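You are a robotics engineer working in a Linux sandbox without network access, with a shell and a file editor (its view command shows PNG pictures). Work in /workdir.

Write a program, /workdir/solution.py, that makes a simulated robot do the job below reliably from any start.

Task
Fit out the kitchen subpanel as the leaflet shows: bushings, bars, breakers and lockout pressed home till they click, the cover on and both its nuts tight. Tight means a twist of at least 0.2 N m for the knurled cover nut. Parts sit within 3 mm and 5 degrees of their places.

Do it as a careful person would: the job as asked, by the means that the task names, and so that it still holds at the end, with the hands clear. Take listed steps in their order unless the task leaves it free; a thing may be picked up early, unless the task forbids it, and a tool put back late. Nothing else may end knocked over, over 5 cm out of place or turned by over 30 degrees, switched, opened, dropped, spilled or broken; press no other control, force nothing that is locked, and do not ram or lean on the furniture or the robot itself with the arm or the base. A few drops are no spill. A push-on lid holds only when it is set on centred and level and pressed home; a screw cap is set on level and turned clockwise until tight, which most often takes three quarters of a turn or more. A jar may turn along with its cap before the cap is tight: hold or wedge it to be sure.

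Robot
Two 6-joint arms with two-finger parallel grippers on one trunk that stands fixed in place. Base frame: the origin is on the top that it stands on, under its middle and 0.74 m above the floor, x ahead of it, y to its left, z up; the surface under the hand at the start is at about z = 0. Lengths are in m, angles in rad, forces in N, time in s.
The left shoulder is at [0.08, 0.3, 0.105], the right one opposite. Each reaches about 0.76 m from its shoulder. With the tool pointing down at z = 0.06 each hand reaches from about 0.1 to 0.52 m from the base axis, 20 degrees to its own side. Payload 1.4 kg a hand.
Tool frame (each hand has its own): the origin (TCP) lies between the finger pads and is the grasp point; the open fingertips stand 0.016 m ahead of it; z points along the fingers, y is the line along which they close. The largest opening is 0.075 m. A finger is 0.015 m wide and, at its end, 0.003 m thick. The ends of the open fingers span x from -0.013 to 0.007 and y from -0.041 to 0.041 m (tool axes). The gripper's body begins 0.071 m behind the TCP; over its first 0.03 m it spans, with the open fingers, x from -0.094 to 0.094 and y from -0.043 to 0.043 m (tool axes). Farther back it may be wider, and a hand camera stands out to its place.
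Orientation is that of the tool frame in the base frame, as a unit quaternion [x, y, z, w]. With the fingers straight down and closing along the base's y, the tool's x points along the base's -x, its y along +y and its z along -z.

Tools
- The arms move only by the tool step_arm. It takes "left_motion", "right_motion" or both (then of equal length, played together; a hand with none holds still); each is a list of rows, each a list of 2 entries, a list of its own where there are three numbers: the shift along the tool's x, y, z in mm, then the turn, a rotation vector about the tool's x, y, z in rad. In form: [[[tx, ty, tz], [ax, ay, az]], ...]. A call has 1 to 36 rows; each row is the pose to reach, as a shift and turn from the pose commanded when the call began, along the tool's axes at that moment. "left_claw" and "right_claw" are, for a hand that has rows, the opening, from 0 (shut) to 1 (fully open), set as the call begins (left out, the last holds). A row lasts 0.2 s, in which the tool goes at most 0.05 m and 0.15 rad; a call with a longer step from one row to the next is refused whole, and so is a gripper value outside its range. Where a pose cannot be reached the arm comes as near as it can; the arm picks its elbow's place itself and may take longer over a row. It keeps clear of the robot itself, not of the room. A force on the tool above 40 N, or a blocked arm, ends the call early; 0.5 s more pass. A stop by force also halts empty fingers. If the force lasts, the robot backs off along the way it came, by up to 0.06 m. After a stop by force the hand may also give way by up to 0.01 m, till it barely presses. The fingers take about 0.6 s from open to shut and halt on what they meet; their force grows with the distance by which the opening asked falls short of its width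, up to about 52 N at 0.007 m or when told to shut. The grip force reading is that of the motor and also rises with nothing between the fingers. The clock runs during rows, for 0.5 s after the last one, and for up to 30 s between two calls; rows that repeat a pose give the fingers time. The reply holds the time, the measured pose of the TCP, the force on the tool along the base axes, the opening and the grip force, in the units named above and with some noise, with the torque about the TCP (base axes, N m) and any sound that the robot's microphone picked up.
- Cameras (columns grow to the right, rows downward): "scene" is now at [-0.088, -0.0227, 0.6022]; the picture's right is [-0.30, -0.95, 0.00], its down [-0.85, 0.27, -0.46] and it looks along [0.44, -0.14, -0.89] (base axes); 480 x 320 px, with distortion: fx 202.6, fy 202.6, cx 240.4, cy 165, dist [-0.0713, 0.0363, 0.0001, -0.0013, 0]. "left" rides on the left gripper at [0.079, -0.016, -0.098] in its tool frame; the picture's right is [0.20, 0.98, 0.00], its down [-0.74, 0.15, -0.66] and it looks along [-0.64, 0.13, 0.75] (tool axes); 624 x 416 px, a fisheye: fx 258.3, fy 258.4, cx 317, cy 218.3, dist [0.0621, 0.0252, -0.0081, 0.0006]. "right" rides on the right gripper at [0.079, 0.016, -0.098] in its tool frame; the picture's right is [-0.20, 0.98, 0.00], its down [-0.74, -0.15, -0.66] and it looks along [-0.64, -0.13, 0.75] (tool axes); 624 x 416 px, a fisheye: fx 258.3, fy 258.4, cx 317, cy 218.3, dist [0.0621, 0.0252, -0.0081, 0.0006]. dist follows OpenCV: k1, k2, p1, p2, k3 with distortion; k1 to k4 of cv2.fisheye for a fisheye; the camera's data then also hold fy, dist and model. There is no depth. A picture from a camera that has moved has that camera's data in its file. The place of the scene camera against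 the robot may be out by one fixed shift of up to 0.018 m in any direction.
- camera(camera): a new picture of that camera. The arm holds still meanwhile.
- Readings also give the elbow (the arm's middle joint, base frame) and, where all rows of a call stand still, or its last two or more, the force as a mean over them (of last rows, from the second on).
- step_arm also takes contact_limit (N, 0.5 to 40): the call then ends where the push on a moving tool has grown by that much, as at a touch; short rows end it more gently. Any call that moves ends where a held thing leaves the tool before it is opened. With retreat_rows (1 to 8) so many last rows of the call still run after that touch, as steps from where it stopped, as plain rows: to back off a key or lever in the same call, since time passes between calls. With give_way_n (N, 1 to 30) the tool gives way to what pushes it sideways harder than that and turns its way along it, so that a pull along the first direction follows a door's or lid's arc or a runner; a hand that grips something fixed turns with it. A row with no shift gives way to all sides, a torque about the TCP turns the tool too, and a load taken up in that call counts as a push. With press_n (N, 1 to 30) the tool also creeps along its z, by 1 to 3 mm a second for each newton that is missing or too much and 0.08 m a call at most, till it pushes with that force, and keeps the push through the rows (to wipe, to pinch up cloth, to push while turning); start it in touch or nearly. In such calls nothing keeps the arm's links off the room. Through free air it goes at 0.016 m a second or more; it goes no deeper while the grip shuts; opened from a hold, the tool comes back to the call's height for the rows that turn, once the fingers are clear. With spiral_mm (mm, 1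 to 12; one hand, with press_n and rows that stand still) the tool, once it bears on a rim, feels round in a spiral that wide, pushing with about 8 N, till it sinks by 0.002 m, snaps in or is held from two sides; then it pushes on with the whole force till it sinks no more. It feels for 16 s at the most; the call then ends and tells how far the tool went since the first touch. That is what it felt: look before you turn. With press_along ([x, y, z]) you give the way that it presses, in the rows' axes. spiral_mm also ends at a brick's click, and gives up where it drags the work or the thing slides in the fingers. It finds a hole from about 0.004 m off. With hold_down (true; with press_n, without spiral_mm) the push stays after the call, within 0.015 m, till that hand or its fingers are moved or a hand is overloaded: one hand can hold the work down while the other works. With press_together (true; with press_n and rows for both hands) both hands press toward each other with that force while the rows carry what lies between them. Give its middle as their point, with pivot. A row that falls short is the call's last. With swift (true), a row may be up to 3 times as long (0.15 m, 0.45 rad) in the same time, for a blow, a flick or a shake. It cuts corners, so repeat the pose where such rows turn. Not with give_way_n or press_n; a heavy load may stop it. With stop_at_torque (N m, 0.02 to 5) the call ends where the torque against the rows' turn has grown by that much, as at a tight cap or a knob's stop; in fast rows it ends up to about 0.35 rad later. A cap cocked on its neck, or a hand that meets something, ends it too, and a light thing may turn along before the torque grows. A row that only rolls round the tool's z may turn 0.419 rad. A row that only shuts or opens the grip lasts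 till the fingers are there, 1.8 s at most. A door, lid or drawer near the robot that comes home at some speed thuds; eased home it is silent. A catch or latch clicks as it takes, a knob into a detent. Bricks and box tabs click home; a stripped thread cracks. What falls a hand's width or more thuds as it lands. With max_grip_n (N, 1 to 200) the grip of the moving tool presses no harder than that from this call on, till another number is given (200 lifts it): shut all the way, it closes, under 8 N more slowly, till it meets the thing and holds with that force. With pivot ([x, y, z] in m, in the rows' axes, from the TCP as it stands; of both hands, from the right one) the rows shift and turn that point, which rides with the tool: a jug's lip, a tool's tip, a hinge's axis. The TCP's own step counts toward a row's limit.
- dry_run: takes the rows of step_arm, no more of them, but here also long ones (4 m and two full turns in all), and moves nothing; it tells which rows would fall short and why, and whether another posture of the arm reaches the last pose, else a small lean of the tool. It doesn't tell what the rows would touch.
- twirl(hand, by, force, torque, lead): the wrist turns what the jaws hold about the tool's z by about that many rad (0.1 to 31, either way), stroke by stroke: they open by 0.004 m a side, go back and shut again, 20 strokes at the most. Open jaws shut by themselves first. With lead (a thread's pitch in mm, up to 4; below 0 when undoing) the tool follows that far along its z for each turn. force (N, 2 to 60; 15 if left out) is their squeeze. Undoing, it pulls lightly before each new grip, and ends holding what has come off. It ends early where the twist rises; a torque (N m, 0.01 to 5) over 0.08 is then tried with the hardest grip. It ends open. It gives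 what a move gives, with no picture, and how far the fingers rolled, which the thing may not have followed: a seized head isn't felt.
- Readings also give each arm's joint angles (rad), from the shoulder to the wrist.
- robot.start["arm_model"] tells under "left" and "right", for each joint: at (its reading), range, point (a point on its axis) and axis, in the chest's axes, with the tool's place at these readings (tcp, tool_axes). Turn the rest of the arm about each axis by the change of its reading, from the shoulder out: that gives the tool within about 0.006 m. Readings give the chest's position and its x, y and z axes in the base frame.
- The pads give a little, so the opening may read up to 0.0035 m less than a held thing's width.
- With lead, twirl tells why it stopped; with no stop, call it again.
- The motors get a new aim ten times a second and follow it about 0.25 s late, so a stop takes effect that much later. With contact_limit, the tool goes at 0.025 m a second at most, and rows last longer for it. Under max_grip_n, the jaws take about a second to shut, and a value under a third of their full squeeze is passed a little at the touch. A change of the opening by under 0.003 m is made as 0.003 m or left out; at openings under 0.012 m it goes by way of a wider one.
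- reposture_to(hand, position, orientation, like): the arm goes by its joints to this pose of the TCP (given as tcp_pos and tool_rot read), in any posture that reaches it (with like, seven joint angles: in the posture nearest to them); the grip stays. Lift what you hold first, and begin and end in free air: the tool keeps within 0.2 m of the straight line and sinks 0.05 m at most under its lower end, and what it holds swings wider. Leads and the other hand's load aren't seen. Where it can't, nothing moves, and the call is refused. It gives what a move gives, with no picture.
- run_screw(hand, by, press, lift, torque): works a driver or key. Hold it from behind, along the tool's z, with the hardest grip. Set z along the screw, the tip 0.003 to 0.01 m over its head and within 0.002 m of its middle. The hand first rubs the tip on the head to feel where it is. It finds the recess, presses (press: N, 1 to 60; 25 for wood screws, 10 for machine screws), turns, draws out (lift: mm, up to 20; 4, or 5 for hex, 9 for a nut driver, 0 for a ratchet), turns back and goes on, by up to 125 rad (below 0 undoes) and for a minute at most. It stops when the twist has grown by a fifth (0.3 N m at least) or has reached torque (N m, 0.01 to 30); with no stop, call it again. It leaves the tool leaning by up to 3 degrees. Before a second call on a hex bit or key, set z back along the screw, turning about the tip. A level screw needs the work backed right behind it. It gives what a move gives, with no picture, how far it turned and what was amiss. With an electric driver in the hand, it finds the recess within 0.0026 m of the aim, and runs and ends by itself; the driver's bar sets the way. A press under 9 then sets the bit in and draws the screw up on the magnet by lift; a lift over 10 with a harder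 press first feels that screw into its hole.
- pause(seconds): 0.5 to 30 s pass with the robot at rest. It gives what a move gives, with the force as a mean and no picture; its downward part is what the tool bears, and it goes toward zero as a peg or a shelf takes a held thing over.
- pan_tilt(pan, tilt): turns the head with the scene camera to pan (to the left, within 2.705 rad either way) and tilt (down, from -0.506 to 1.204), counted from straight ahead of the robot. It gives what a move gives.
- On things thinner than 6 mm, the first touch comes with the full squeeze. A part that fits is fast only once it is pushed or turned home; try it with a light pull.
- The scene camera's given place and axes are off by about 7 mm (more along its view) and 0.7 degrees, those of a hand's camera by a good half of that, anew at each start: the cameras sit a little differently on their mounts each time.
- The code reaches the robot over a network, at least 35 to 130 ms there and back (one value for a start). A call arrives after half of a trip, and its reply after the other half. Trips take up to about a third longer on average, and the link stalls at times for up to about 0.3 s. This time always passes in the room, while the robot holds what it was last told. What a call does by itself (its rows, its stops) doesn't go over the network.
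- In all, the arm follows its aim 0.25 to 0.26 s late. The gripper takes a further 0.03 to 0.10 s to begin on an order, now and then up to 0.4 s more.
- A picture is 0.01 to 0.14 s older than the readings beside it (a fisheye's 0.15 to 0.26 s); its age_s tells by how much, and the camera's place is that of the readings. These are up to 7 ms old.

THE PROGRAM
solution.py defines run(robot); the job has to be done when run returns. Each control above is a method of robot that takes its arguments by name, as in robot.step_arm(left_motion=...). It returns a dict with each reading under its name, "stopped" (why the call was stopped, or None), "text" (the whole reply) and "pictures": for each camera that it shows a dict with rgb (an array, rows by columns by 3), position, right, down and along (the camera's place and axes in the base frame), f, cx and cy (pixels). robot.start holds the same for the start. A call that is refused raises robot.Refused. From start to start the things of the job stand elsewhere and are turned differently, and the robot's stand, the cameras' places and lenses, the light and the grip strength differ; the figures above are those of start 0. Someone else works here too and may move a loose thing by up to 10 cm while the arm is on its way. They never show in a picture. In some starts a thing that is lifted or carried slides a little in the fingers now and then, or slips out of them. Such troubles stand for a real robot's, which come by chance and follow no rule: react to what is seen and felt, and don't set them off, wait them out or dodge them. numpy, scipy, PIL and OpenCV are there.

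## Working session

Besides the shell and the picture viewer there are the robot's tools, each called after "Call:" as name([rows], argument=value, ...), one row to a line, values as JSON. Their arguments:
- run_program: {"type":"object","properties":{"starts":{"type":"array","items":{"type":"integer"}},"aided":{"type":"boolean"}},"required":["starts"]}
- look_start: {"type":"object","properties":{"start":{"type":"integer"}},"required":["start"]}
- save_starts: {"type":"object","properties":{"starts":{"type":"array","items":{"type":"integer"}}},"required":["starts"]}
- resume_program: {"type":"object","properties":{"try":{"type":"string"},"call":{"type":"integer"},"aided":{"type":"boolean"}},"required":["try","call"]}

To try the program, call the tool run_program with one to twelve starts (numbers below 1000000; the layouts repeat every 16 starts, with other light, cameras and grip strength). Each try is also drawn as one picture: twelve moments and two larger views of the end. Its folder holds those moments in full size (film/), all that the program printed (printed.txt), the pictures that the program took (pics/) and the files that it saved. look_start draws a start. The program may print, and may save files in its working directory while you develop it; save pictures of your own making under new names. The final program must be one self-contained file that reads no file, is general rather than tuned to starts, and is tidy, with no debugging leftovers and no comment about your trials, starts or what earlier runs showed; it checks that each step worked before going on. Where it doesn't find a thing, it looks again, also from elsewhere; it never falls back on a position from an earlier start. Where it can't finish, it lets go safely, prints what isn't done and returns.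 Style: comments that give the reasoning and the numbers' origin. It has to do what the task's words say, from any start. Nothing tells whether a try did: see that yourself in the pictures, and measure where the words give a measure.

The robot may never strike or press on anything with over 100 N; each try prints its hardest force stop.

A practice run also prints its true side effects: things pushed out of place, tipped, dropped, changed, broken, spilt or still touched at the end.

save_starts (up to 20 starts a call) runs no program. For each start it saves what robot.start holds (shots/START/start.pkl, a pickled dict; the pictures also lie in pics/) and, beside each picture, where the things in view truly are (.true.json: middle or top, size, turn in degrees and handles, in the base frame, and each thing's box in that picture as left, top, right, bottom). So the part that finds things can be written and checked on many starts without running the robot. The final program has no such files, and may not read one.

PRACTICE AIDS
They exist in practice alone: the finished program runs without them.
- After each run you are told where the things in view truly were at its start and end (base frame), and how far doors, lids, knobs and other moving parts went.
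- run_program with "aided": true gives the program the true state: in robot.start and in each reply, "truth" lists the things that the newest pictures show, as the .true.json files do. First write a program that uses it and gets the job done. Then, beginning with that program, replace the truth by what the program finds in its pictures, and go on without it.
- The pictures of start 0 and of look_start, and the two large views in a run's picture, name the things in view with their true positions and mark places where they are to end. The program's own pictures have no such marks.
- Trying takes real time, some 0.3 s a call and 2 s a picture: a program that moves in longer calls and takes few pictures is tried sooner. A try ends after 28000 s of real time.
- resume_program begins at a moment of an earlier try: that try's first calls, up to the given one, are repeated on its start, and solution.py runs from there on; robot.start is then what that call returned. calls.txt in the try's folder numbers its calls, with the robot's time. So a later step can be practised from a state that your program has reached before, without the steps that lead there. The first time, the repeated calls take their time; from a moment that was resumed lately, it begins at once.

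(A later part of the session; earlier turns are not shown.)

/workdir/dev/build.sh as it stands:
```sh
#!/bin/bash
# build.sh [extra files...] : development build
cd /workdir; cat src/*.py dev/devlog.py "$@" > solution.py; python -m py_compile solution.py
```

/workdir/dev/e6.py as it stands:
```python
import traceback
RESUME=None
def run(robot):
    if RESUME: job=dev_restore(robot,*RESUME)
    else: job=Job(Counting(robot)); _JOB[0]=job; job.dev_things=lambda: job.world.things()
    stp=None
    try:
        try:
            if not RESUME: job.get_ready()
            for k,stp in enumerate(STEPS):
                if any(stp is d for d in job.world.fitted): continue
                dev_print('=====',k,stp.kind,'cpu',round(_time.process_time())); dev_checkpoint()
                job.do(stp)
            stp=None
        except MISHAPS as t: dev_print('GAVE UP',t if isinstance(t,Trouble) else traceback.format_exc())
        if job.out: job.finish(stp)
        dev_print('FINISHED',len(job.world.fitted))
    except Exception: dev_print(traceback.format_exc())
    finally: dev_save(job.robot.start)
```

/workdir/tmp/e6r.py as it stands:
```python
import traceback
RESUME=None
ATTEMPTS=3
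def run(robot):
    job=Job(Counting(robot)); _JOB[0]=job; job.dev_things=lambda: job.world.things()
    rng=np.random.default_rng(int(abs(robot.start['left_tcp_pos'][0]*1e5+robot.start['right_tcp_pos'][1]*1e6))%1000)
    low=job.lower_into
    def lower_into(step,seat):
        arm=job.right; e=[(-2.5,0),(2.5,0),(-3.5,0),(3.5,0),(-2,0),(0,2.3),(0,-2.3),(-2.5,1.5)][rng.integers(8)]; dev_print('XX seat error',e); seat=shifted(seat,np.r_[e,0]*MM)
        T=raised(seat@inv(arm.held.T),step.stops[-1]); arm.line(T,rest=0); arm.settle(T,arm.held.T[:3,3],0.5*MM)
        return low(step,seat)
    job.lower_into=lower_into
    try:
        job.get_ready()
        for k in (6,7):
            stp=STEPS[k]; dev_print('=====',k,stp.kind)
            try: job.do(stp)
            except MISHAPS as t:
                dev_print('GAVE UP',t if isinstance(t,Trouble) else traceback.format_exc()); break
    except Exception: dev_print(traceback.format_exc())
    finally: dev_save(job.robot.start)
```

```bash
cd /workdir; ls; cat dev/final.sh; cat dev/res.sh; wc -l src/*.py; ls -d */ | head -60; N=25 python dev/sum.py 043 | cut -c1-200 | tail -80
```

```text
__pycache__
dev
pics
runs
shots
solution.py
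src
src_013
src_019
src_025
src_026
src_028
src_031
src_032
src_036
src_042
start0
tmp
#!/bin/bash
# final.sh : the program as delivered
cd /workdir; (cat dev/header.txt; cat src/*.py | grep -v '#DEV$') > solution.py; python -m py_compile solution.py && grep -c "dev_" solution.py; wc -l solution.py
#!/bin/bash
# res.sh [run call] : development build, resuming from a checkpoint if given
cd /workdir; if [ -n "$1" ]; then sed "s/^RESUME=None/RESUME=('$1',$2)/" dev/e6.py > tmp/e6r.py; else cp dev/e6.py tmp/e6r.py; fi; dev/build.sh tmp/e6r.py
   164 src/a_geom.py
   199 src/b_shapes.py
   224 src/c_vision.py
   330 src/c_vision2.py
   216 src/d_body.py
   214 src/e_arm.py
   123 src/f_route.py
   129 src/g_grasp.py
    86 src/g_tipped.py
   105 src/h_world.py
   138 src/i_job.py
   694 src/j_job.py
  2622 total
__pycache__/
dev/
pics/
runs/
shots/
src/
src_013/
src_019/
src_025/
src_026/
src_028/
src_031/
src_032/
src_036/
src_042/
start0/
tmp/
## 043_start246
<6 main> [110s p20 m38] SLID 2.0 [ 0.7 -1.2 2.9]
   [110s p20 m38] lowered (2.2, -0.0) [3.5 0.1 6.2 0.2 2. 0.1] [ 0.2 -0.6 1.3]
   [117s p22 m43] SLID 2.4 [ 0.9 -1.7 3. ]
   [117s p22 m43] lowered (-2.2, 0.0) [-2.4 0.5 14.7 0.6 -0.2 0.3] [0.3 0. 0.9]
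   [124s p24 m49] SLID 3.3 [ 0.7 -1.7 4.6]
   [124s p24 m49] lowered (0.0, 1.8) [-1.6 1.9 13.1 0.3 1.6 -0.2] [-4.5 -2.2 -2. ]
   [134s p26 m57] SLID 3.7 [ 0.9 -1.9 5.4]
   [134s p26 m57] lowered (-0.0, -1.8) [ 4.4 1. 6.4 0.8 -0.4 -0.7] [ 0.3 -1.2 0.2]
   [142s p28 m63] SLID 3.8 [ 0.9 -1.9 5.4]
   [142s p28 m63] lowered (4.4, -0.0) [ 4.5 1.2 6.7 0.8 -0.2 -0.5] [4.4 1.2 3.2]
   [150s p30 m70] SLID 3.9 [ 0.9 -1.8 5.5]
   [150s p30 m70] lowered (-4.4, 0.0) [-4.8 -0.6 13.9 0.5 0. 0. ] [-0.5 0.1 1.7]
   [159s p32 m77] SLID 4.3 [ 0.8 -1.7 6.2]
   [159s p32 m77] lowered (2.2, 1.8) [4.1 3.1 6.9 0.5 0.1 0.1] [-3.1 -1.5 -1.5]
   [167s p34 m83] SLID 4.8 [ 0.8 -1.7 7.1]
   [167s p34 m83] lowered (-2.2, -1.8) [-2.4 -1.5 13.2 0.6 0.4 -0.1] [0.9 1. 0.7]
   [175s p36 m89] SLID 4.6 [ 0.8 -1.7 6.4]
   [175s p36 m89] lowered (2.2, -1.8) [ 4.4 -2.2 1. -0.2 -1.1 -0.2] [0.6 0.6 1.3]
## 043_start247
<6 main> [121s p22 m45] lowered (2.2, 0.0) [ 1.2 -0.3 8.1 0. -0.2 0.1] [ 0.6 -0.2 1.1]
   [129s p24 m51] lowered (-2.2, -0.0) [-0.9 0.1 8.5 0.1 -0.4 -0. ] [ 0.4 -1.8 -0.4]
   [139s p26 m59] lowered (-0.0, 1.8) [-0.3 2.6 0.6 0.4 -0.4 -0.2] [5.4 3.7 4.4]
<7 yellow> [178s p30 m79] SLID 3.6 [-0. 3.2 3.3]
   [183s p31 m83] SLID 3.7 [-0.2 3.6 3.2]
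## 043_start248
## 043_start250
## 043_start255
## 043_start257
<6 main> [121s p22 m36] TROUBLE the fingers missed the main
   [174s p28 m46] set down at [ 0.22 -0.58 0. ] up [0. 0. 1.] 0.13 [-1.51 0.85 -1.37 -0.1 0.87 -0.84]
```

```bash
cd /workdir; python dev/sum.py 043_start257 60 260 | cut -c1-220 | head -70; cat dev/header.txt
```

```text
## 043_start257
[60s p11 m13] survey left [ 0.42 2.11 -1.86 -0.11 0.02 0.95] missing ['yellow', 'blue', 'bushing', 'lockout', 'white', 'main']
[65s p12 m15] new yellow [ 0.325 -0.624 0. ] 13 up [-0. 0. 1.] 0.5
[65s p12 m15] new yellow [ 0.303 -0.531 0.001] -2 up [-0. 0. 1.] 1.2
[65s p12 m15] new lockout [ 0.366 -0.698 -0.001] 66 up [-0. 0. 1.] -0.9
[65s p12 m15] new white [ 0.423 -0.597 -0.002] 4 up [-0. 0. 1.] -1.6
[65s p12 m15] survey right [-1.07 1.15 -1.01 0.03 0.02 -0.08] missing ['yellow', 'blue', 'bushing', 'main']
[68s p13 m16] new yellow [ 0.434 -0.483 -0.002] -2 up [-0. 0. 1.] -2.0
[68s p13 m16] new blue [ 0.315 -0.4 -0.001] 11 up [-0. 0. 1.] -0.8
[68s p13 m16] new blue [ 0.34 -0.472 0. ] -7 up [-0. 0. 1.] 0.1
[68s p13 m16] new bushing [ 0.254 -0.469 -0.002] 0 up [-0. -0. 1.] -1.9
[68s p13 m16] new bushing [ 0.168 -0.455 -0.002] 0 up [-0. 0. 1.] -1.7
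[68s p13 m16] new bushing [ 0.141 -0.526 0.001] 0 up [-0. 0. 1.] 0.5
[68s p13 m16] new main [ 0.426 -0.393 -0.003] -12 up [-0. -0. 1.] -3.5
[68s p13 m16] survey right [-0.81 1.38 -1.29 -0.12 0.04 -0.09] missing ['bushing']
[72s p14 m17] survey right [-0.84 0.87 -0.65 0.15 0.01 -0.06] missing ['bushing']
[77s p15 m18] see main 0.02 0.74 89 0.42 [ 5.9 -1.1 2. -0.2 0. -0.8]
[77s p15 m18] survey right [ 0.2 2.02 -1.85 -0.11 0.02 -0.12] missing ['bushing']
[82s p16 m19] survey right [ 0.35 0.84 -0.49 0.03 0.02 -0.83] missing ['bushing']
[86s p17 m20] survey right [ 1.1 1.21 -1.08 0.05 0.03 -0.04] missing ['bushing']
[89s p18 m21] survey right [ 1.06 2. -1.83 -0.1 0.03 -0.81] missing ['bushing']
[95s p19 m22] survey right [-0.63 0.99 -0.86 0.36 0.02 -0.82] missing ['bushing']
[99s p20 m23] survey right [-1.31 1.16 -1.02 0.03 0.02 -0.08] missing ['bushing']
[102s p21 m24] new bushing [ 0.129 -0.347 -0.001] 0 up [-0. -0. 1.] -0.8
[102s p21 m24] survey right [-1.18 2.01 -1.84 -0.1 0.01 -0.21] missing []
[102s p21 m24] ===== 6 main
[106s p22 m25] pick right main 50 [-1.2 -1.7 1.3 0. -0. -0.1] z -2.5 cost 0.05 lean 0.0 0.0 play 8.0 0
[114s p22 m33] at grasp [-3.4 -0.3 4.4] [ 5.6 4. 29.9]
[117s p22 m34] gripped 0.0 52.6 [-0.8 4.4 -9.1] [-0.6 0.7 3.2]
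[121s p22 m36] TROUBLE the fingers missed the main
[121s p22 m36] ckpt 58 trouble
[125s p24 m38] see main -0.42 0.05 238 0.2 [ 1.1 -3.7 0.5 0.1 0.1 -9.8]
[141s p25 m39] new main [ 0.389 -0.485 0.025] -18 up [ 0. -1. -0.] -1.8
[141s p25 m39] survey right [-0.35 1.15 -1.01 0.03 0.02 -0.06] missing []
[154s p26 m40] pick right main 74 [-0.4 -1. 3.3 0. -1. 0. ] z -0.7 cost 1.75 lean 0.97 0.0 play 6.0 0
[161s p27 m41] pick right main 49 [-0. 0.2 0.3 -0. 0.3 0. ] z -0.9 cost 1.75 lean 0.97 0.0 play 6.0 0
[170s p27 m44] at grasp [ 0.7 0.4 -0.1] [-0.3 -0.3 -0.1]
[172s p27 m45] gripped 45.6 46.0 [ 0.5 -0.1 -0.4] [-2.8 -0.7 1.5]
[172s p28 m45] hold 0.85 93 [-0.6 -0.4 -0.8 -0.1 -0.2 -0.2]
[174s p28 m46] set down at [ 0.22 -0.58 0. ] up [0. 0. 1.] 0.13 [-1.51 0.85 -1.37 -0.1 0.87 -0.84]
[183s p29 m47] held 1530 0.70 [-0. -0.1 -0.2] 0.70 [ 0.1 -0.2 -0.5] 45.6
[189s p29 m50] down [ 1.9 -1.2 2.5 0.1 -0.6 -0.1] [-0.4 0.5 -0.6]
[198s p31 m53] pick right main 44 [ 0.8 0.5 -0.1 -0. 0. 1. ] z 2.4 cost 0.05 lean 0.0 0.0 play 8.0 0
[206s p31 m60] at grasp [-0.3 -0.8 0. ] [-1.5 4.8 -0.5]
[208s p31 m61] gripped 52.7 52.6 [-0.6 -0.4 -0.4] [0.2 0.4 0.2]
[208s p32 m61] hold 0.95 216 [ 0.2 -0.1 0.2 0.2 -0.4 -0.1]
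[217s p33 m63] held 2110 0.84 [-0. 0.1 0.1] 0.84 [-0.1 0.1 0.1] 52.7
[217s p33 m63] box 0.82 699 [-0.7 0.7 -1.1 0.1 0.4 0.2]
[217s p33 m63] align main 50 [ 1.5 -0.9 3.2 0.7 -1. 0.2]
[223s p34 m68] held 2110 0.81 [-0. 0.1 0.2] 0.80 [-0. 0.1 0.1] 52.7
[223s p34 m68] box 0.81 704 [-0. -0.1 -0.7 0.2 0.2 0.1]
[223s p34 m68] align main 16 [-2. 0.4 -1.6 -0.4 0.6 0.1]
[226s p34 m72] ckpt 106 aligned
[226s p34 m72] XX seat error (-2, 0)
[233s p35 m77] held 2110 0.83 [0.1 0.1 0.4] 0.83 [0. 0.2 0.4] 52.7
[233s p35 m77] lowered (0, 0) [ 1.8 1.4 0.9 0.4 -0.5 0.1] [6.3 2.2 2.5]
[236s p35 m78] press 14 [-0.7 0.7 60.2] [ 2.5 0.3 12.9] 52.7
[238s p35 m79] press 21 [-1. 0.7 59.3] [ 4.8 1.7 20.5] 52.7
[240s p35 m80] note right None ['heard: snap']
[240s p35 m80] press 30 [-1.8 -0.1 56.6] [ 5.6 1.5 28.3] 52.7
[245s p36 m84] box 0.81 767 [-0.2 0.3 -1.3 -0. 0.2 0.2]
[245s p36 m84] check 0.95 159 [ 0.1 0.3 0.4 0.5 -0.2 -0.5]
[245s p36 m84] DONE main in place 1
[245s p36 m84] ===== 7 yellow
[252s p37 m85] see yellow -0.03 0.69 50 0.18 [-0.2 -8.4 -0.5 0.1 0.6 -2. ]
[252s p37 m85] pick right yellow 37 [-2.4 -2.4 3.3 -0. -0. -0.4] z 0.2 cost 0.31 lean 0.0 0.0 play 3.5 -9
"""Fits out the kitchen subpanel in the leaflet's order.

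The arms' readings are degrees off, so nothing is done by them alone.  The hand cameras fit a model of
each part and of the box to the edges in their pictures; the box calibrates the arms, and the last
millimetres are felt.  The right hand does the fitting, and the left hands over what it can't reach.
A part counts as done only when its catch was heard, or it is seen in its place and its nut resists.
"""
```

```bash
cd /workdir; cat src/j_job.py | sed -n 1,360p
```

```text
# ----------------------------------------------------------------------------
# Taking and setting down.
# ----------------------------------------------------------------------------

PADS = pose(UP * 12 * MM)  # where the pads bear on a part, in tool axes
GRIPPED = np.r_[np.array([1.5, 0.7, 0.7]) * MM, np.array([0.5, 0.5, 0.7]) * DEG]  # sigmas of a part's pose as it is gripped
SLIP = np.r_[np.array([0.9, 0.4, 3.5]) * MM, np.array([0.7, 3.5, 0.7]) * DEG]     # and of a slide, about PADS
CARRY = CRUISE - 15 * MM   # a part's foot at this height is above the breakers that stand about
# To rake a part in, the hand lies on its side, which keeps the camera off the bench.  Each way to hold it has a
# cost, the hand's yaw and the lean's direction against the way back, the lean (rad), and the opening that lifts
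# the hand's body clear while the lower finger does the work.  A finger that is askew lets a round part roll off.
RAKES = sorted((abs(askew) + abs(veer) / 2, side * np.pi / 2 + askew, veer, lean, opening)
               for side in (1, -1) for askew in (0, 0.2, -0.2, 0.4, -0.4) for veer in (0, 0.25, -0.25, 0.5, -0.5)
               for lean, opening in ((0, 0), (0.3, 0), (0.6, 0), (0.7, 0), (0.8, 0), (0.9, 0.025), (1.0, 0.05), (1.1, FULL_OPENING)))
# The hand's pose with a fingertip just behind the part, that fingertip in tool axes, the opening and the way to go.
Rake = namedtuple("Rake", "T tip opening way cost")


def holds(arm, grip):
    return -4.5 < arm.opening / MM - grip.width < 4.0  # the pads give by up to 3.5 mm


def tips_height(T, opening):
    return apply(T, np.vstack(finger_points(opening)))[:, 2].min()


class Handler(Explorer):
    def look_aside(self, part):
        """Looks at a part in a tight spot from wherever it shows best, and keeps its pose against the box."""
        world, others = self.world, self.world.things(part)
        stations = [(arm, q) for arm in self.arms for yaw in np.arange(0, 360, 20) * DEG
                    if (q := vantage(arm, part.middle, yaw, 0.2, self.obstacles(arm))) is not None]
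        if not stations:
            return
        arm, q = max(stations, key=lambda s: (1 + 0.3 * (s[0] is self.out))
                     * len(s[0].view_of(self.robot.start["pictures"][s[0].side], s[1]).outline(part, others)[0]))
        self.go(arm, q, FULL_OPENING)
        view = arm.look()
        world.update(view)
        box = world.see_box(arm, view) if part.seen_in is view else None
        if box is not None:
            T, sight = inv(box) @ part.T, (part.middle - view.place[:3, 3]) @ box[:3, :3]
            part.by_box = T if world.in_box(part) else shifted(T, -sight * part.at(T).foot / sight[2])  # both stand on the bench
            part.T = settled(part.kind, world.box.T @ part.by_box)
            dev_print("  aside", T[:3, 3], part.by_box[:3, 3])  #DEV

    def locate(self, arm, part):
        """Looks, and tells whether the part's pose is now known in this view: by itself, or by way of the box."""
        view, before = arm.look(), part.T
        self.world.update(view)
        if part not in self.world.loose:
            raise Trouble(f"the {part.kind} isn't where it was")
        if part.seen_in is not view:
            box = None if part.by_box is None else self.world.see_box(arm, view)
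            if box is None:
                dev_print("  UNSEEN", part.kind)  #DEV
                return False
            part.T = settled(part.kind, self.world.box.T @ part.by_box)
            arm.calibration.values[10:13] += (self.world.box.T @ part.by_box - box @ part.by_box)[:3, 3]  # the box stands fast
        if not MARKS[part.kind].period and part.T[2, 2] * before[2, 2] > 0.999:  # a round part's turn means nothing
            part.T = pose(part.T[:3, 3], before[:3, :3])
        return True

    def hover(self, arm, part, then):
        """Chooses a grasp and looks from high above it and again from close by, since the part may
        have been moved.  Returns the grasp, and how far above it the hand is."""
        grasp, unseen = None, 0
        for _ in range(8):
            before = part.T
            if grasp is None:
                grasp, height = best_grasp(arm, part, self.obstacles(arm, part), then), None
                if grasp is None:
                    raise Trouble(f"the {part.kind} can't be gripped where it is")
            grip, T = grasp.grip, part.T @ grasp.reach
            opening, high = opening_for(grip, grip.play), max(CRUISE - part.foot - grip.low * MM, (grip.top - grip.low + 14) * MM)
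            low = high if high < 55 * MM else (grip.top - grip.low + 14) * MM
            if height is None:
                try:
                    self.go(arm, above(arm, T, high), max(opening, WIDE))
                except Trouble:
                    part.shunned.append(T)
                    raise
                height = high
            else:
                arm.free_move(climb(arm, T, height, low))
                height = low
            if not self.locate(arm, part):
                part.shunned.append(T)
                grasp, unseen = None, unseen + 1
                if unseen == 2:
                    self.look_aside(part)
                continue
            shift = twist_to(before, part.T)
            dev_print("  pick", arm.side, part.kind, round(height / MM), (shift * TW).round(1), "z", round(part.foot / MM, 1), "cost", round(grasp.cost, 2), "lean", round(np.arccos(-grasp.hold[2, 2]), 2), round(norm(twist_to(grasp.hold, grasp.reach)[3:]), 2), "play", grip.play, grip.x)  #DEV
            if norm(shift[:3]) > 15 * MM or norm(shift[3:]) > 10 * DEG \
                    or awkwardness(arm, part.T @ grasp.reach, opening, self.obstacles(arm, part), margin=0.3) == np.inf:
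                grasp = None
            elif height == low:
                return grasp, height
        self.world.loose = [other for other in self.world.loose if other is not part]
        raise Trouble(f"the {part.kind} can't be made out")

    def feel_bench(self, arm, part, T, opening):
        """One picture tells a small part's distance only to some mm.  A light touch on the bench
        beside it tells its height, and with that where along the line of sight it is."""
        drop = tips_height(T, opening) - part.foot
        if abs(part.foot) > 12 * MM or awkwardness(arm, raised(T, -drop), opening, self.obstacles(arm, part), margin=0.3) == np.inf:
            return
        arm.line(raised(T, 10 * MM - drop), pace=0.3, rest=0)
        arm.touch(4, 19 * MM)
        rise = tips_height(arm.T, opening) - part.foot
        dev_print("  bench", round(rise / MM, 1), arm.force)  #DEV
        if abs(rise) > 8.5 * MM:
            self.back_off(arm, opening)
            raise Trouble(f"the fingers don't get down beside the {part.kind}")
        sight = unit(part.middle - part.seen_in.place[:3, 3])  # the shallower it is, the less the height tells
        part.T = shifted(part.T, np.r_[sight[:2] * rise * sight[2] / max(sight[2] ** 2, 0.5), rise])

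    def grip_part(self, arm, part, grasp, height):
        """From that height above the grasp, goes down and shuts the fingers.  Returns the pose aimed at."""
        grip, T = grasp.grip, part.T @ grasp.reach
        opening, start = opening_for(grip, grip.play), (grip.top - grip.low + 5) * MM
        part.unsure = True  # if this fails, the fingers may have knocked it over
        arm.free_move(climb(arm, T, height, start), opening, rest=0)
        arm.settle(arm.calibration.tool(above(arm, T, start)), TIPS, 1.0 * MM)
        if grip.low < 16 and part.kind != "cover" and not (grip.yaws and part.tipped):
            self.feel_bench(arm, part, T, opening)
        T = raised(part.T @ grasp.reach, 6 * MM * grip.rests)
        arm.line(T, pace=0.3, rest=0)
        arm.settle(T, TIPS, 0.8 * MM)
        if grip.rests:
            arm.touch(4, 12 * MM)
        dev_print("  at grasp", (arm.T[:3, 3] - (part.T @ grasp.reach)[:3, 3]).round(4) * 1000, arm.force)  #DEV
        arm.grip(0.0, max_grip_n=200)
        dev_print("  gripped", round(arm.opening / MM, 1), grip.width, (arm.T[:3, 3] - (part.T @ grasp.reach)[:3, 3]).round(4) * 1000, arm.force)  #DEV
        if not holds(arm, grip):
            self.back_off(arm, opening)
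            raise Trouble(f"the fingers missed the {part.kind}")
        return T

    def pick(self, arm, part, then):
        """Grips a part and lifts it.  `then` tells for each grasp the cost of what is to follow."""
        dev_tag("pick")  #DEV
        self.last_seen = part.middle
        try:
            grasp, height = self.hover(arm, part, then)
            T = self.grip_part(arm, part, grasp, height)
        except Trouble:
            part.shunned.append(arm.T)
            raise
        self.world.loose.remove(part)
        # The pads centre the part between them; along them it stays where the hand came to stand.
        hold = grasp.hold if grasp.grip.rests else moved(grasp.hold, twist_to(T, arm.T) * (1, 0, 1, 0, 1, 0))
        arm.held, arm.grasp, self.last_seen = Thing(part.kind, inv(hold)), grasp, part.middle
        shown = self.note_hold(arm)
        self.draw_out(arm)
        arm.free_move(climb(arm, arm.T, 0, max(CARRY - part.foot, 20 * MM), arm.held.T[:3, 3]), rest=0)
        if not shown:
            self.note_hold(arm)

    def draw_out(self, arm):
        """The box stands on feet, and a corner of the cover may lie under it.  Then the cover is slid out before it's lifted."""
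        part, things = arm.held.at(arm.T @ arm.held.T), self.obstacles(arm)
        body = np.pad(apply(raised(part.T, -part.foot), part.shape.points), ((0, 0), (0, 1)))

        def gap(shifts):
            return min(clearance(body + np.r_[shift, 0], things) for shift in shifts)

        def overhead(way):
            return gap(way + UP * h for h in (0.012, 0.03, 0.06))

        if part.kind != "cover" or overhead(0 * UP) > 5 * MM:
            return
        needed = min(4 * MM, gap([0 * UP]) - MM)
        for length, yaw in itertools.product(np.arange(0.01, 0.13, 0.01), np.arange(0, 360, 15) * DEG):
            way = length * rot(UP * yaw)[:, 0]
            if overhead(way) > 10 * MM and gap(np.linspace(0 * way, way, 12)) > needed \
                    and awkwardness(arm, shifted(arm.T, way), arm.opening, things, 20 * MM) < np.inf:
                dev_print("  draw out", way)  #DEV
                return arm.line(shifted(arm.T, way + UP * 2 * MM), pace=0.15)

    def note_hold(self, arm):
        """Keeps how the part looks in the fingers, best while it still stands where it was seen.
        Returns whether most of it showed."""
        view, pads, part = arm.look(), arm.T @ PADS, arm.held.at(arm.T @ arm.held.T)
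        fits = [view.fit(part.at(shifted(part.T, arm.T[:3, 0] * along)), self.world.things(), spread_for(arm.held.T, GRIPPED), (4, 3, 2, 2))
                for along in (0, 4 * MM, -4 * MM)]  # shutting may have pushed it along the pads
        fit = max(fits, key=lambda fit: fit.share + 0.1 * (fit is fits[0]))
        dev_print("    hold", round(fit.share, 2), fit.count, (twist_to(pads, fit.T @ inv(part.T) @ pads) * TW).round(1))  #DEV
        if fit.share > 0.6 and fit.count >= 25:
            part.T = fit.T
        P, *looks = view.edges_on(part, self.world.things())
        arm.held.T, arm.as_gripped = inv(arm.T) @ part.T, (inv(pads) @ part.T, [apply(inv(pads) @ part.T, P)] + looks)
        return fit.count >= 0.6 * len(view.outline(part, [])[0])

    def see_held(self, arm, view):
        """Measures how far the part has slid along the pads or turned between them since it was gripped.
        Returns whether it could be made out."""
        if not holds(arm, arm.grasp.grip):
            raise Trouble(f"the {arm.held.kind} has slipped out")
        (first, edges), pads = arm.as_gripped, arm.T @ PADS

        def outline(T):
            shown = view.shows(apply(T, edges[0]))
            return [column[shown] for column in edges]

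        fit = view.adjust(arm.T @ arm.held.T @ inv(first), SLIP, outline, (2, 2))
        wide = max((view.adjust(moved(pads, np.array(guess) * SLIP), SLIP, outline, (10, 6, 4, 2, 2))
                    for guess in ((0, 0, 0, 0, 0, 0), (0, 0, 2, 0, 0, 0), (0, 0, 0, 0, 2, 0), (0, 0, 0, 0, -2, 0))), key=lambda f: f.share)
        dev_print("    held", fit.count, *(f"{f.share:.2f} {(twist_to(pads, f.T) * TW)[[0, 2, 4]].round(1)}" for f in (fit, wide)), round(arm.opening / MM, 1))  #DEV
        # By chance 0.2 of the edges find a match where they were, and 0.35 somewhere near.
        fit = wide if wide.share > max(fit.share + 0.05, 0.4) else fit
        if fit.share < 0.3:
            return False
        # Under a pixel is the measure's own scatter.
        motion = np.linalg.norm(view.pixel(apply(fit.T, edges[0])) - view.pixel(apply(pads, edges[0])), axis=1).mean()
        arm.held.T = inv(arm.T) @ (fit.T if motion > 1.0 else pads) @ first
        if motion > 1.0: dev_print("    SLID", round(motion, 1), (twist_to(pads, fit.T) * TW)[[0, 2, 4]].round(1))  #DEV
        return True

    def back_off(self, arm, opening):
        """Lets go and rises straight up."""
        arm.held = None
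        arm.grip(opening)
        arm.free_move(climb(arm, arm.T, 0, max(25 * MM, CRUISE + 5 * MM - apply(arm.T, TIPS)[2])))

    def free_spots(self, outline, near):
        """Poses on the bench, nearest to a point first, with a finger's room all round these points."""
        things = self.world.things()
        sides = [np.linspace(a, b, 2 + int((b - a) / 0.016)) for a, b in zip(outline.min(0)[:2], outline.max(0)[:2])]
        skirt = np.pad(grid(*sides), ((0, 0), (0, 2)), constant_values=0.012)
        spots = CELLS[on_bench(CELLS[:, :2] + 0.06) & on_bench(CELLS[:, :2] - 0.06)]
        feet = np.array([arm.chain.base for arm in self.arms] + [SHAPES["mast"].middle * (1, 1, 0)])  # a hand needs room by these
        spots = [spot for spot in spots if spot[0] > 0.13 and np.linalg.norm(feet - spot, axis=1).min() > 0.18]
        for (x, y, _), yaw in itertools.product(sorted(spots, key=lambda spot: norm(spot[:2] - near[:2])), sorted(range(-150, 181, 30), key=abs)):
            if clearance(placed(T := flat(x, y, yaw * DEG), skirt), things) > 0.016:
                yield T

    def plan_setting_down(self, arm, then):
        """The held part's poses as it is let go and after that: as nearly upright as can be, and easy for the right hand."""
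        kind, grasp, hold, best = arm.held.kind, arm.grasp, inv(arm.held.T), (np.inf, None, None)
        between = (self.world.box.T[:3, 3] + arm.chain.base) / 2
        options = RELEASES[kind][:1] if grasp.grip.yaws else itertools.chain(
            *(releases_for(arm, kind, T, grasp.grip) for T in (hold, grasp.hold)))
        for release in itertools.islice(options, 6):
            outline, tried = np.vstack([apply(T, arm.held.shape.points) for T in (release.T, release.rest)]), 0
            for T in self.free_spots(outline, between):
                hand, there = T @ release.T @ hold, Thing(kind, T @ release.rest)
                folded = max(0, -1.8 - arm.solve(hand)[2])  # with the elbow bent much more, the wrist meets the arm's base
                cost = folded + awkwardness(arm, hand, opening_for(grasp.grip, 6), self.obstacles(arm), 15 * MM) if folded < 0.4 else np.inf
                if cost < best[0] and above(arm, hand, CARRY, arm.held.middle) is not None \
                        and (again := best_grasp(self.right, there, self.obstacles(self.right), ferrying if there.tipped else then, best[0] - cost)):
                    best = (cost + again.cost, T @ release.T, there.T)
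                tried += best[0] < np.inf
                if best[0] < 0.45 + 1.8 * there.tipped or tried > 900:
                    break
            if best[0] < np.inf:
                dev_print("  set down at", best[1][:3, 3], "up", best[1][2, :3].round(2), round(best[0], 2), arm.solve(best[1] @ hold).round(2))  #DEV
                return best[1:]
        raise Trouble(f"there is no room to set the {kind} down")

    def set_down(self, arm, then):
        dev_tag("set down")  #DEV
        kind, grip, foot = arm.held.kind, arm.grasp.grip, arm.held.middle
        place, rest = self.plan_setting_down(arm, then)
        self.go(arm, above(arm, place @ inv(arm.held.T), CARRY, foot))
        view = arm.look()
        self.see_held(arm, view)  # however it hangs in the fingers, it is best off on the bench
        self.world.update(view, [arm.held.at(arm.T @ arm.held.T)])
        T = place @ inv(arm.held.T)
        if clearance(placed(T, arm.hand(held=arm.held)), self.world.loose) < 3 * MM or not clears_bench(arm.hand(), raised(T, 8 * MM)):
            raise Trouble(f"something is in the {kind}'s way")
        arm.free_move(climb(arm, T, CARRY, 12 * MM, foot))
        arm.touch(4, 24 * MM)
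        dev_print("  down", (twist_to(place, arm.T @ arm.held.T) * TW).round(1), arm.force)  #DEV
        arm.look()  #DEV
        part = Thing(kind, shifted(rest, (arm.T @ arm.held.T - place)[:3, 3]))
        part.facing, part.unsure = 1.0, self.world.upset
        self.world.loose.append(part)
        if abs(T[2, 1]) > 0.4:  # a bar that leans on the lower finger sinks with it, and then slides off it
            arm.held = None
            for opening in np.linspace(arm.opening, FULL_OPENING, 5)[1:]:
                arm.grip(opening, 0.4)
                arm.look()  #DEV
            arm.line(shifted(arm.T, -np.sign(T[2, 1]) * unit(T[:3, 1] * (1, 1, 0)) * 25 * MM), pace=0.15)
            arm.look()  #DEV
        self.back_off(arm, max(arm.opening, opening_for(grip, 6)))
        return part

    def plan_rake(self, arm, part):
        """The handiest way to draw a part to where it can be gripped, or None."""
        others, best = self.obstacles(arm, part), Rake(*[None] * 4, np.inf)
        body = np.c_[apply(part.T, part.shape.points), np.zeros(len(part.shape.points))]
        needed = min(5 * MM, clearance(body, others) - 0.3 * MM)

        @functools.lru_cache(None)
        def gripping(*way):
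            grasps = (best_grasp(hand, part.at(shifted(part.T, way)), self.obstacles(hand, part), ferrying) for hand in self.arms)
            return next((grasp.cost - ferrying(grasp) for grasp in grasps if grasp), np.inf)

        for yaw in np.arange(0, 360, 15) * DEG:
            back = rot(UP * yaw)[:, 0]
            ways = [-length * back for length in (0.035, 0.06, 0.09)
                    if min(clearance(body - np.r_[length * f * back, 0], others) for f in (0.1, 0.25, 0.5, 0.75, 1)) >= needed]
            behind = part.middle + back * (((body[:, :3] - part.middle) @ back).max() + 5 * MM)
            behind[2] = body[:, 2].max() - 4 * MM
            for cost, turn, veer, lean, opening in RAKES * bool(ways):
                if cost > best.cost:
                    break
                R = hand_down(yaw + turn, lean * rot(UP * (yaw + veer))[:2, 0])
                tip = np.array([1 * MM, -np.sign(R[2, 1]) * (opening / 2 + FINGER[0, 4]), TIP])
                T = pose(behind - R @ tip, R)
                cost, worst = cost + shunning(part, T), awkwardness(arm, T, opening, others, 10 * MM)
                for way in ways:
                    if cost + worst < best.cost:
                        worst = max(worst, *(awkwardness(arm, shifted(T, way * f), opening, others, 10 * MM) for f in (0.6, 1)))
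                    if cost + worst < best.cost and (total := cost + worst + gripping(*way)) < best.cost \
                            and above(arm, T, CARRY, tip) is not None:
                        best = Rake(T, tip, opening, way, total)
        return best if best.cost < np.inf else None

    def rake(self, arm, part, plan):
        """Draws a low part that no grip gets at to where one does, under a fingertip that bears lightly on its far edge."""
        dev_tag("rake")  #DEV
        self.last_seen, (T, tip, opening, way, _) = part.middle, plan
        dev_print("  rake", arm.side, part.T[:3, 3], arm.solve(T).round(2), tip, opening, way, plan.cost)  #DEV
        part.shunned.append(T)  # till it has worked
        for height in (CARRY, 25 * MM):
            self.go(arm, above(arm, T, height, tip), opening)
            before = part.middle
            self.locate(arm, part)
            T = shifted(T, part.middle - before)
            if awkwardness(arm, T, opening, self.obstacles(arm, part), margin=0.3) == np.inf or norm(part.middle - before) > 15 * MM:
                return
        arm.line(raised(T, 9 * MM), opening)
        arm.settle(raised(T, 9 * MM), tip)
        arm.touch(4, 18 * MM)
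        dev_print("  rake on", ((apply(arm.T, tip) - apply(T, tip)) * 1000).round(1), arm.force)  #DEV
        arm.look()  #DEV
        start = arm.calibration.tool(arm.chain.solve(arm.aim) - arm.bias)
        arm.press(3, arm.rows_to(shifted(start, way), 0.12))
        dev_print("  raked", ((apply(arm.T, tip) - apply(T, tip)) * 1000).round(1), arm.force)  #DEV
        arm.look()  #DEV
        part.T, part.by_box, part.shunned = shifted(part.T, way), None, []
        self.back_off(arm, opening)
        self.world.update(arm.look())


# ----------------------------------------------------------------------------
# Doing the job.
# ----------------------------------------------------------------------------

ATTEMPTS = 8
MISHAPS = (Trouble, ValueError, IndexError, cv2.error)  # a fit on a useless picture may also fail in the numbers
STROKE = 225 * DEG  # as far as the wrist rolls, and five of the eight flats as which a nut's knurl grips
# Where to try a part that stands on a rim: first along the way that the camera faces, of which it is least sure.
PECKS = np.array([(1, 0), (-1, 0), (0, 1), (0, -1), (2, 0), (-2, 0), (1, 1), (-1, -1), (1, -1), (-1, 1), (0, 0)]) * (2.2, 1.8) * MM
THREAD = 6 * MM     # a nut that is set on its stud stands this far above the cover; a turn takes it down 1 mm
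```

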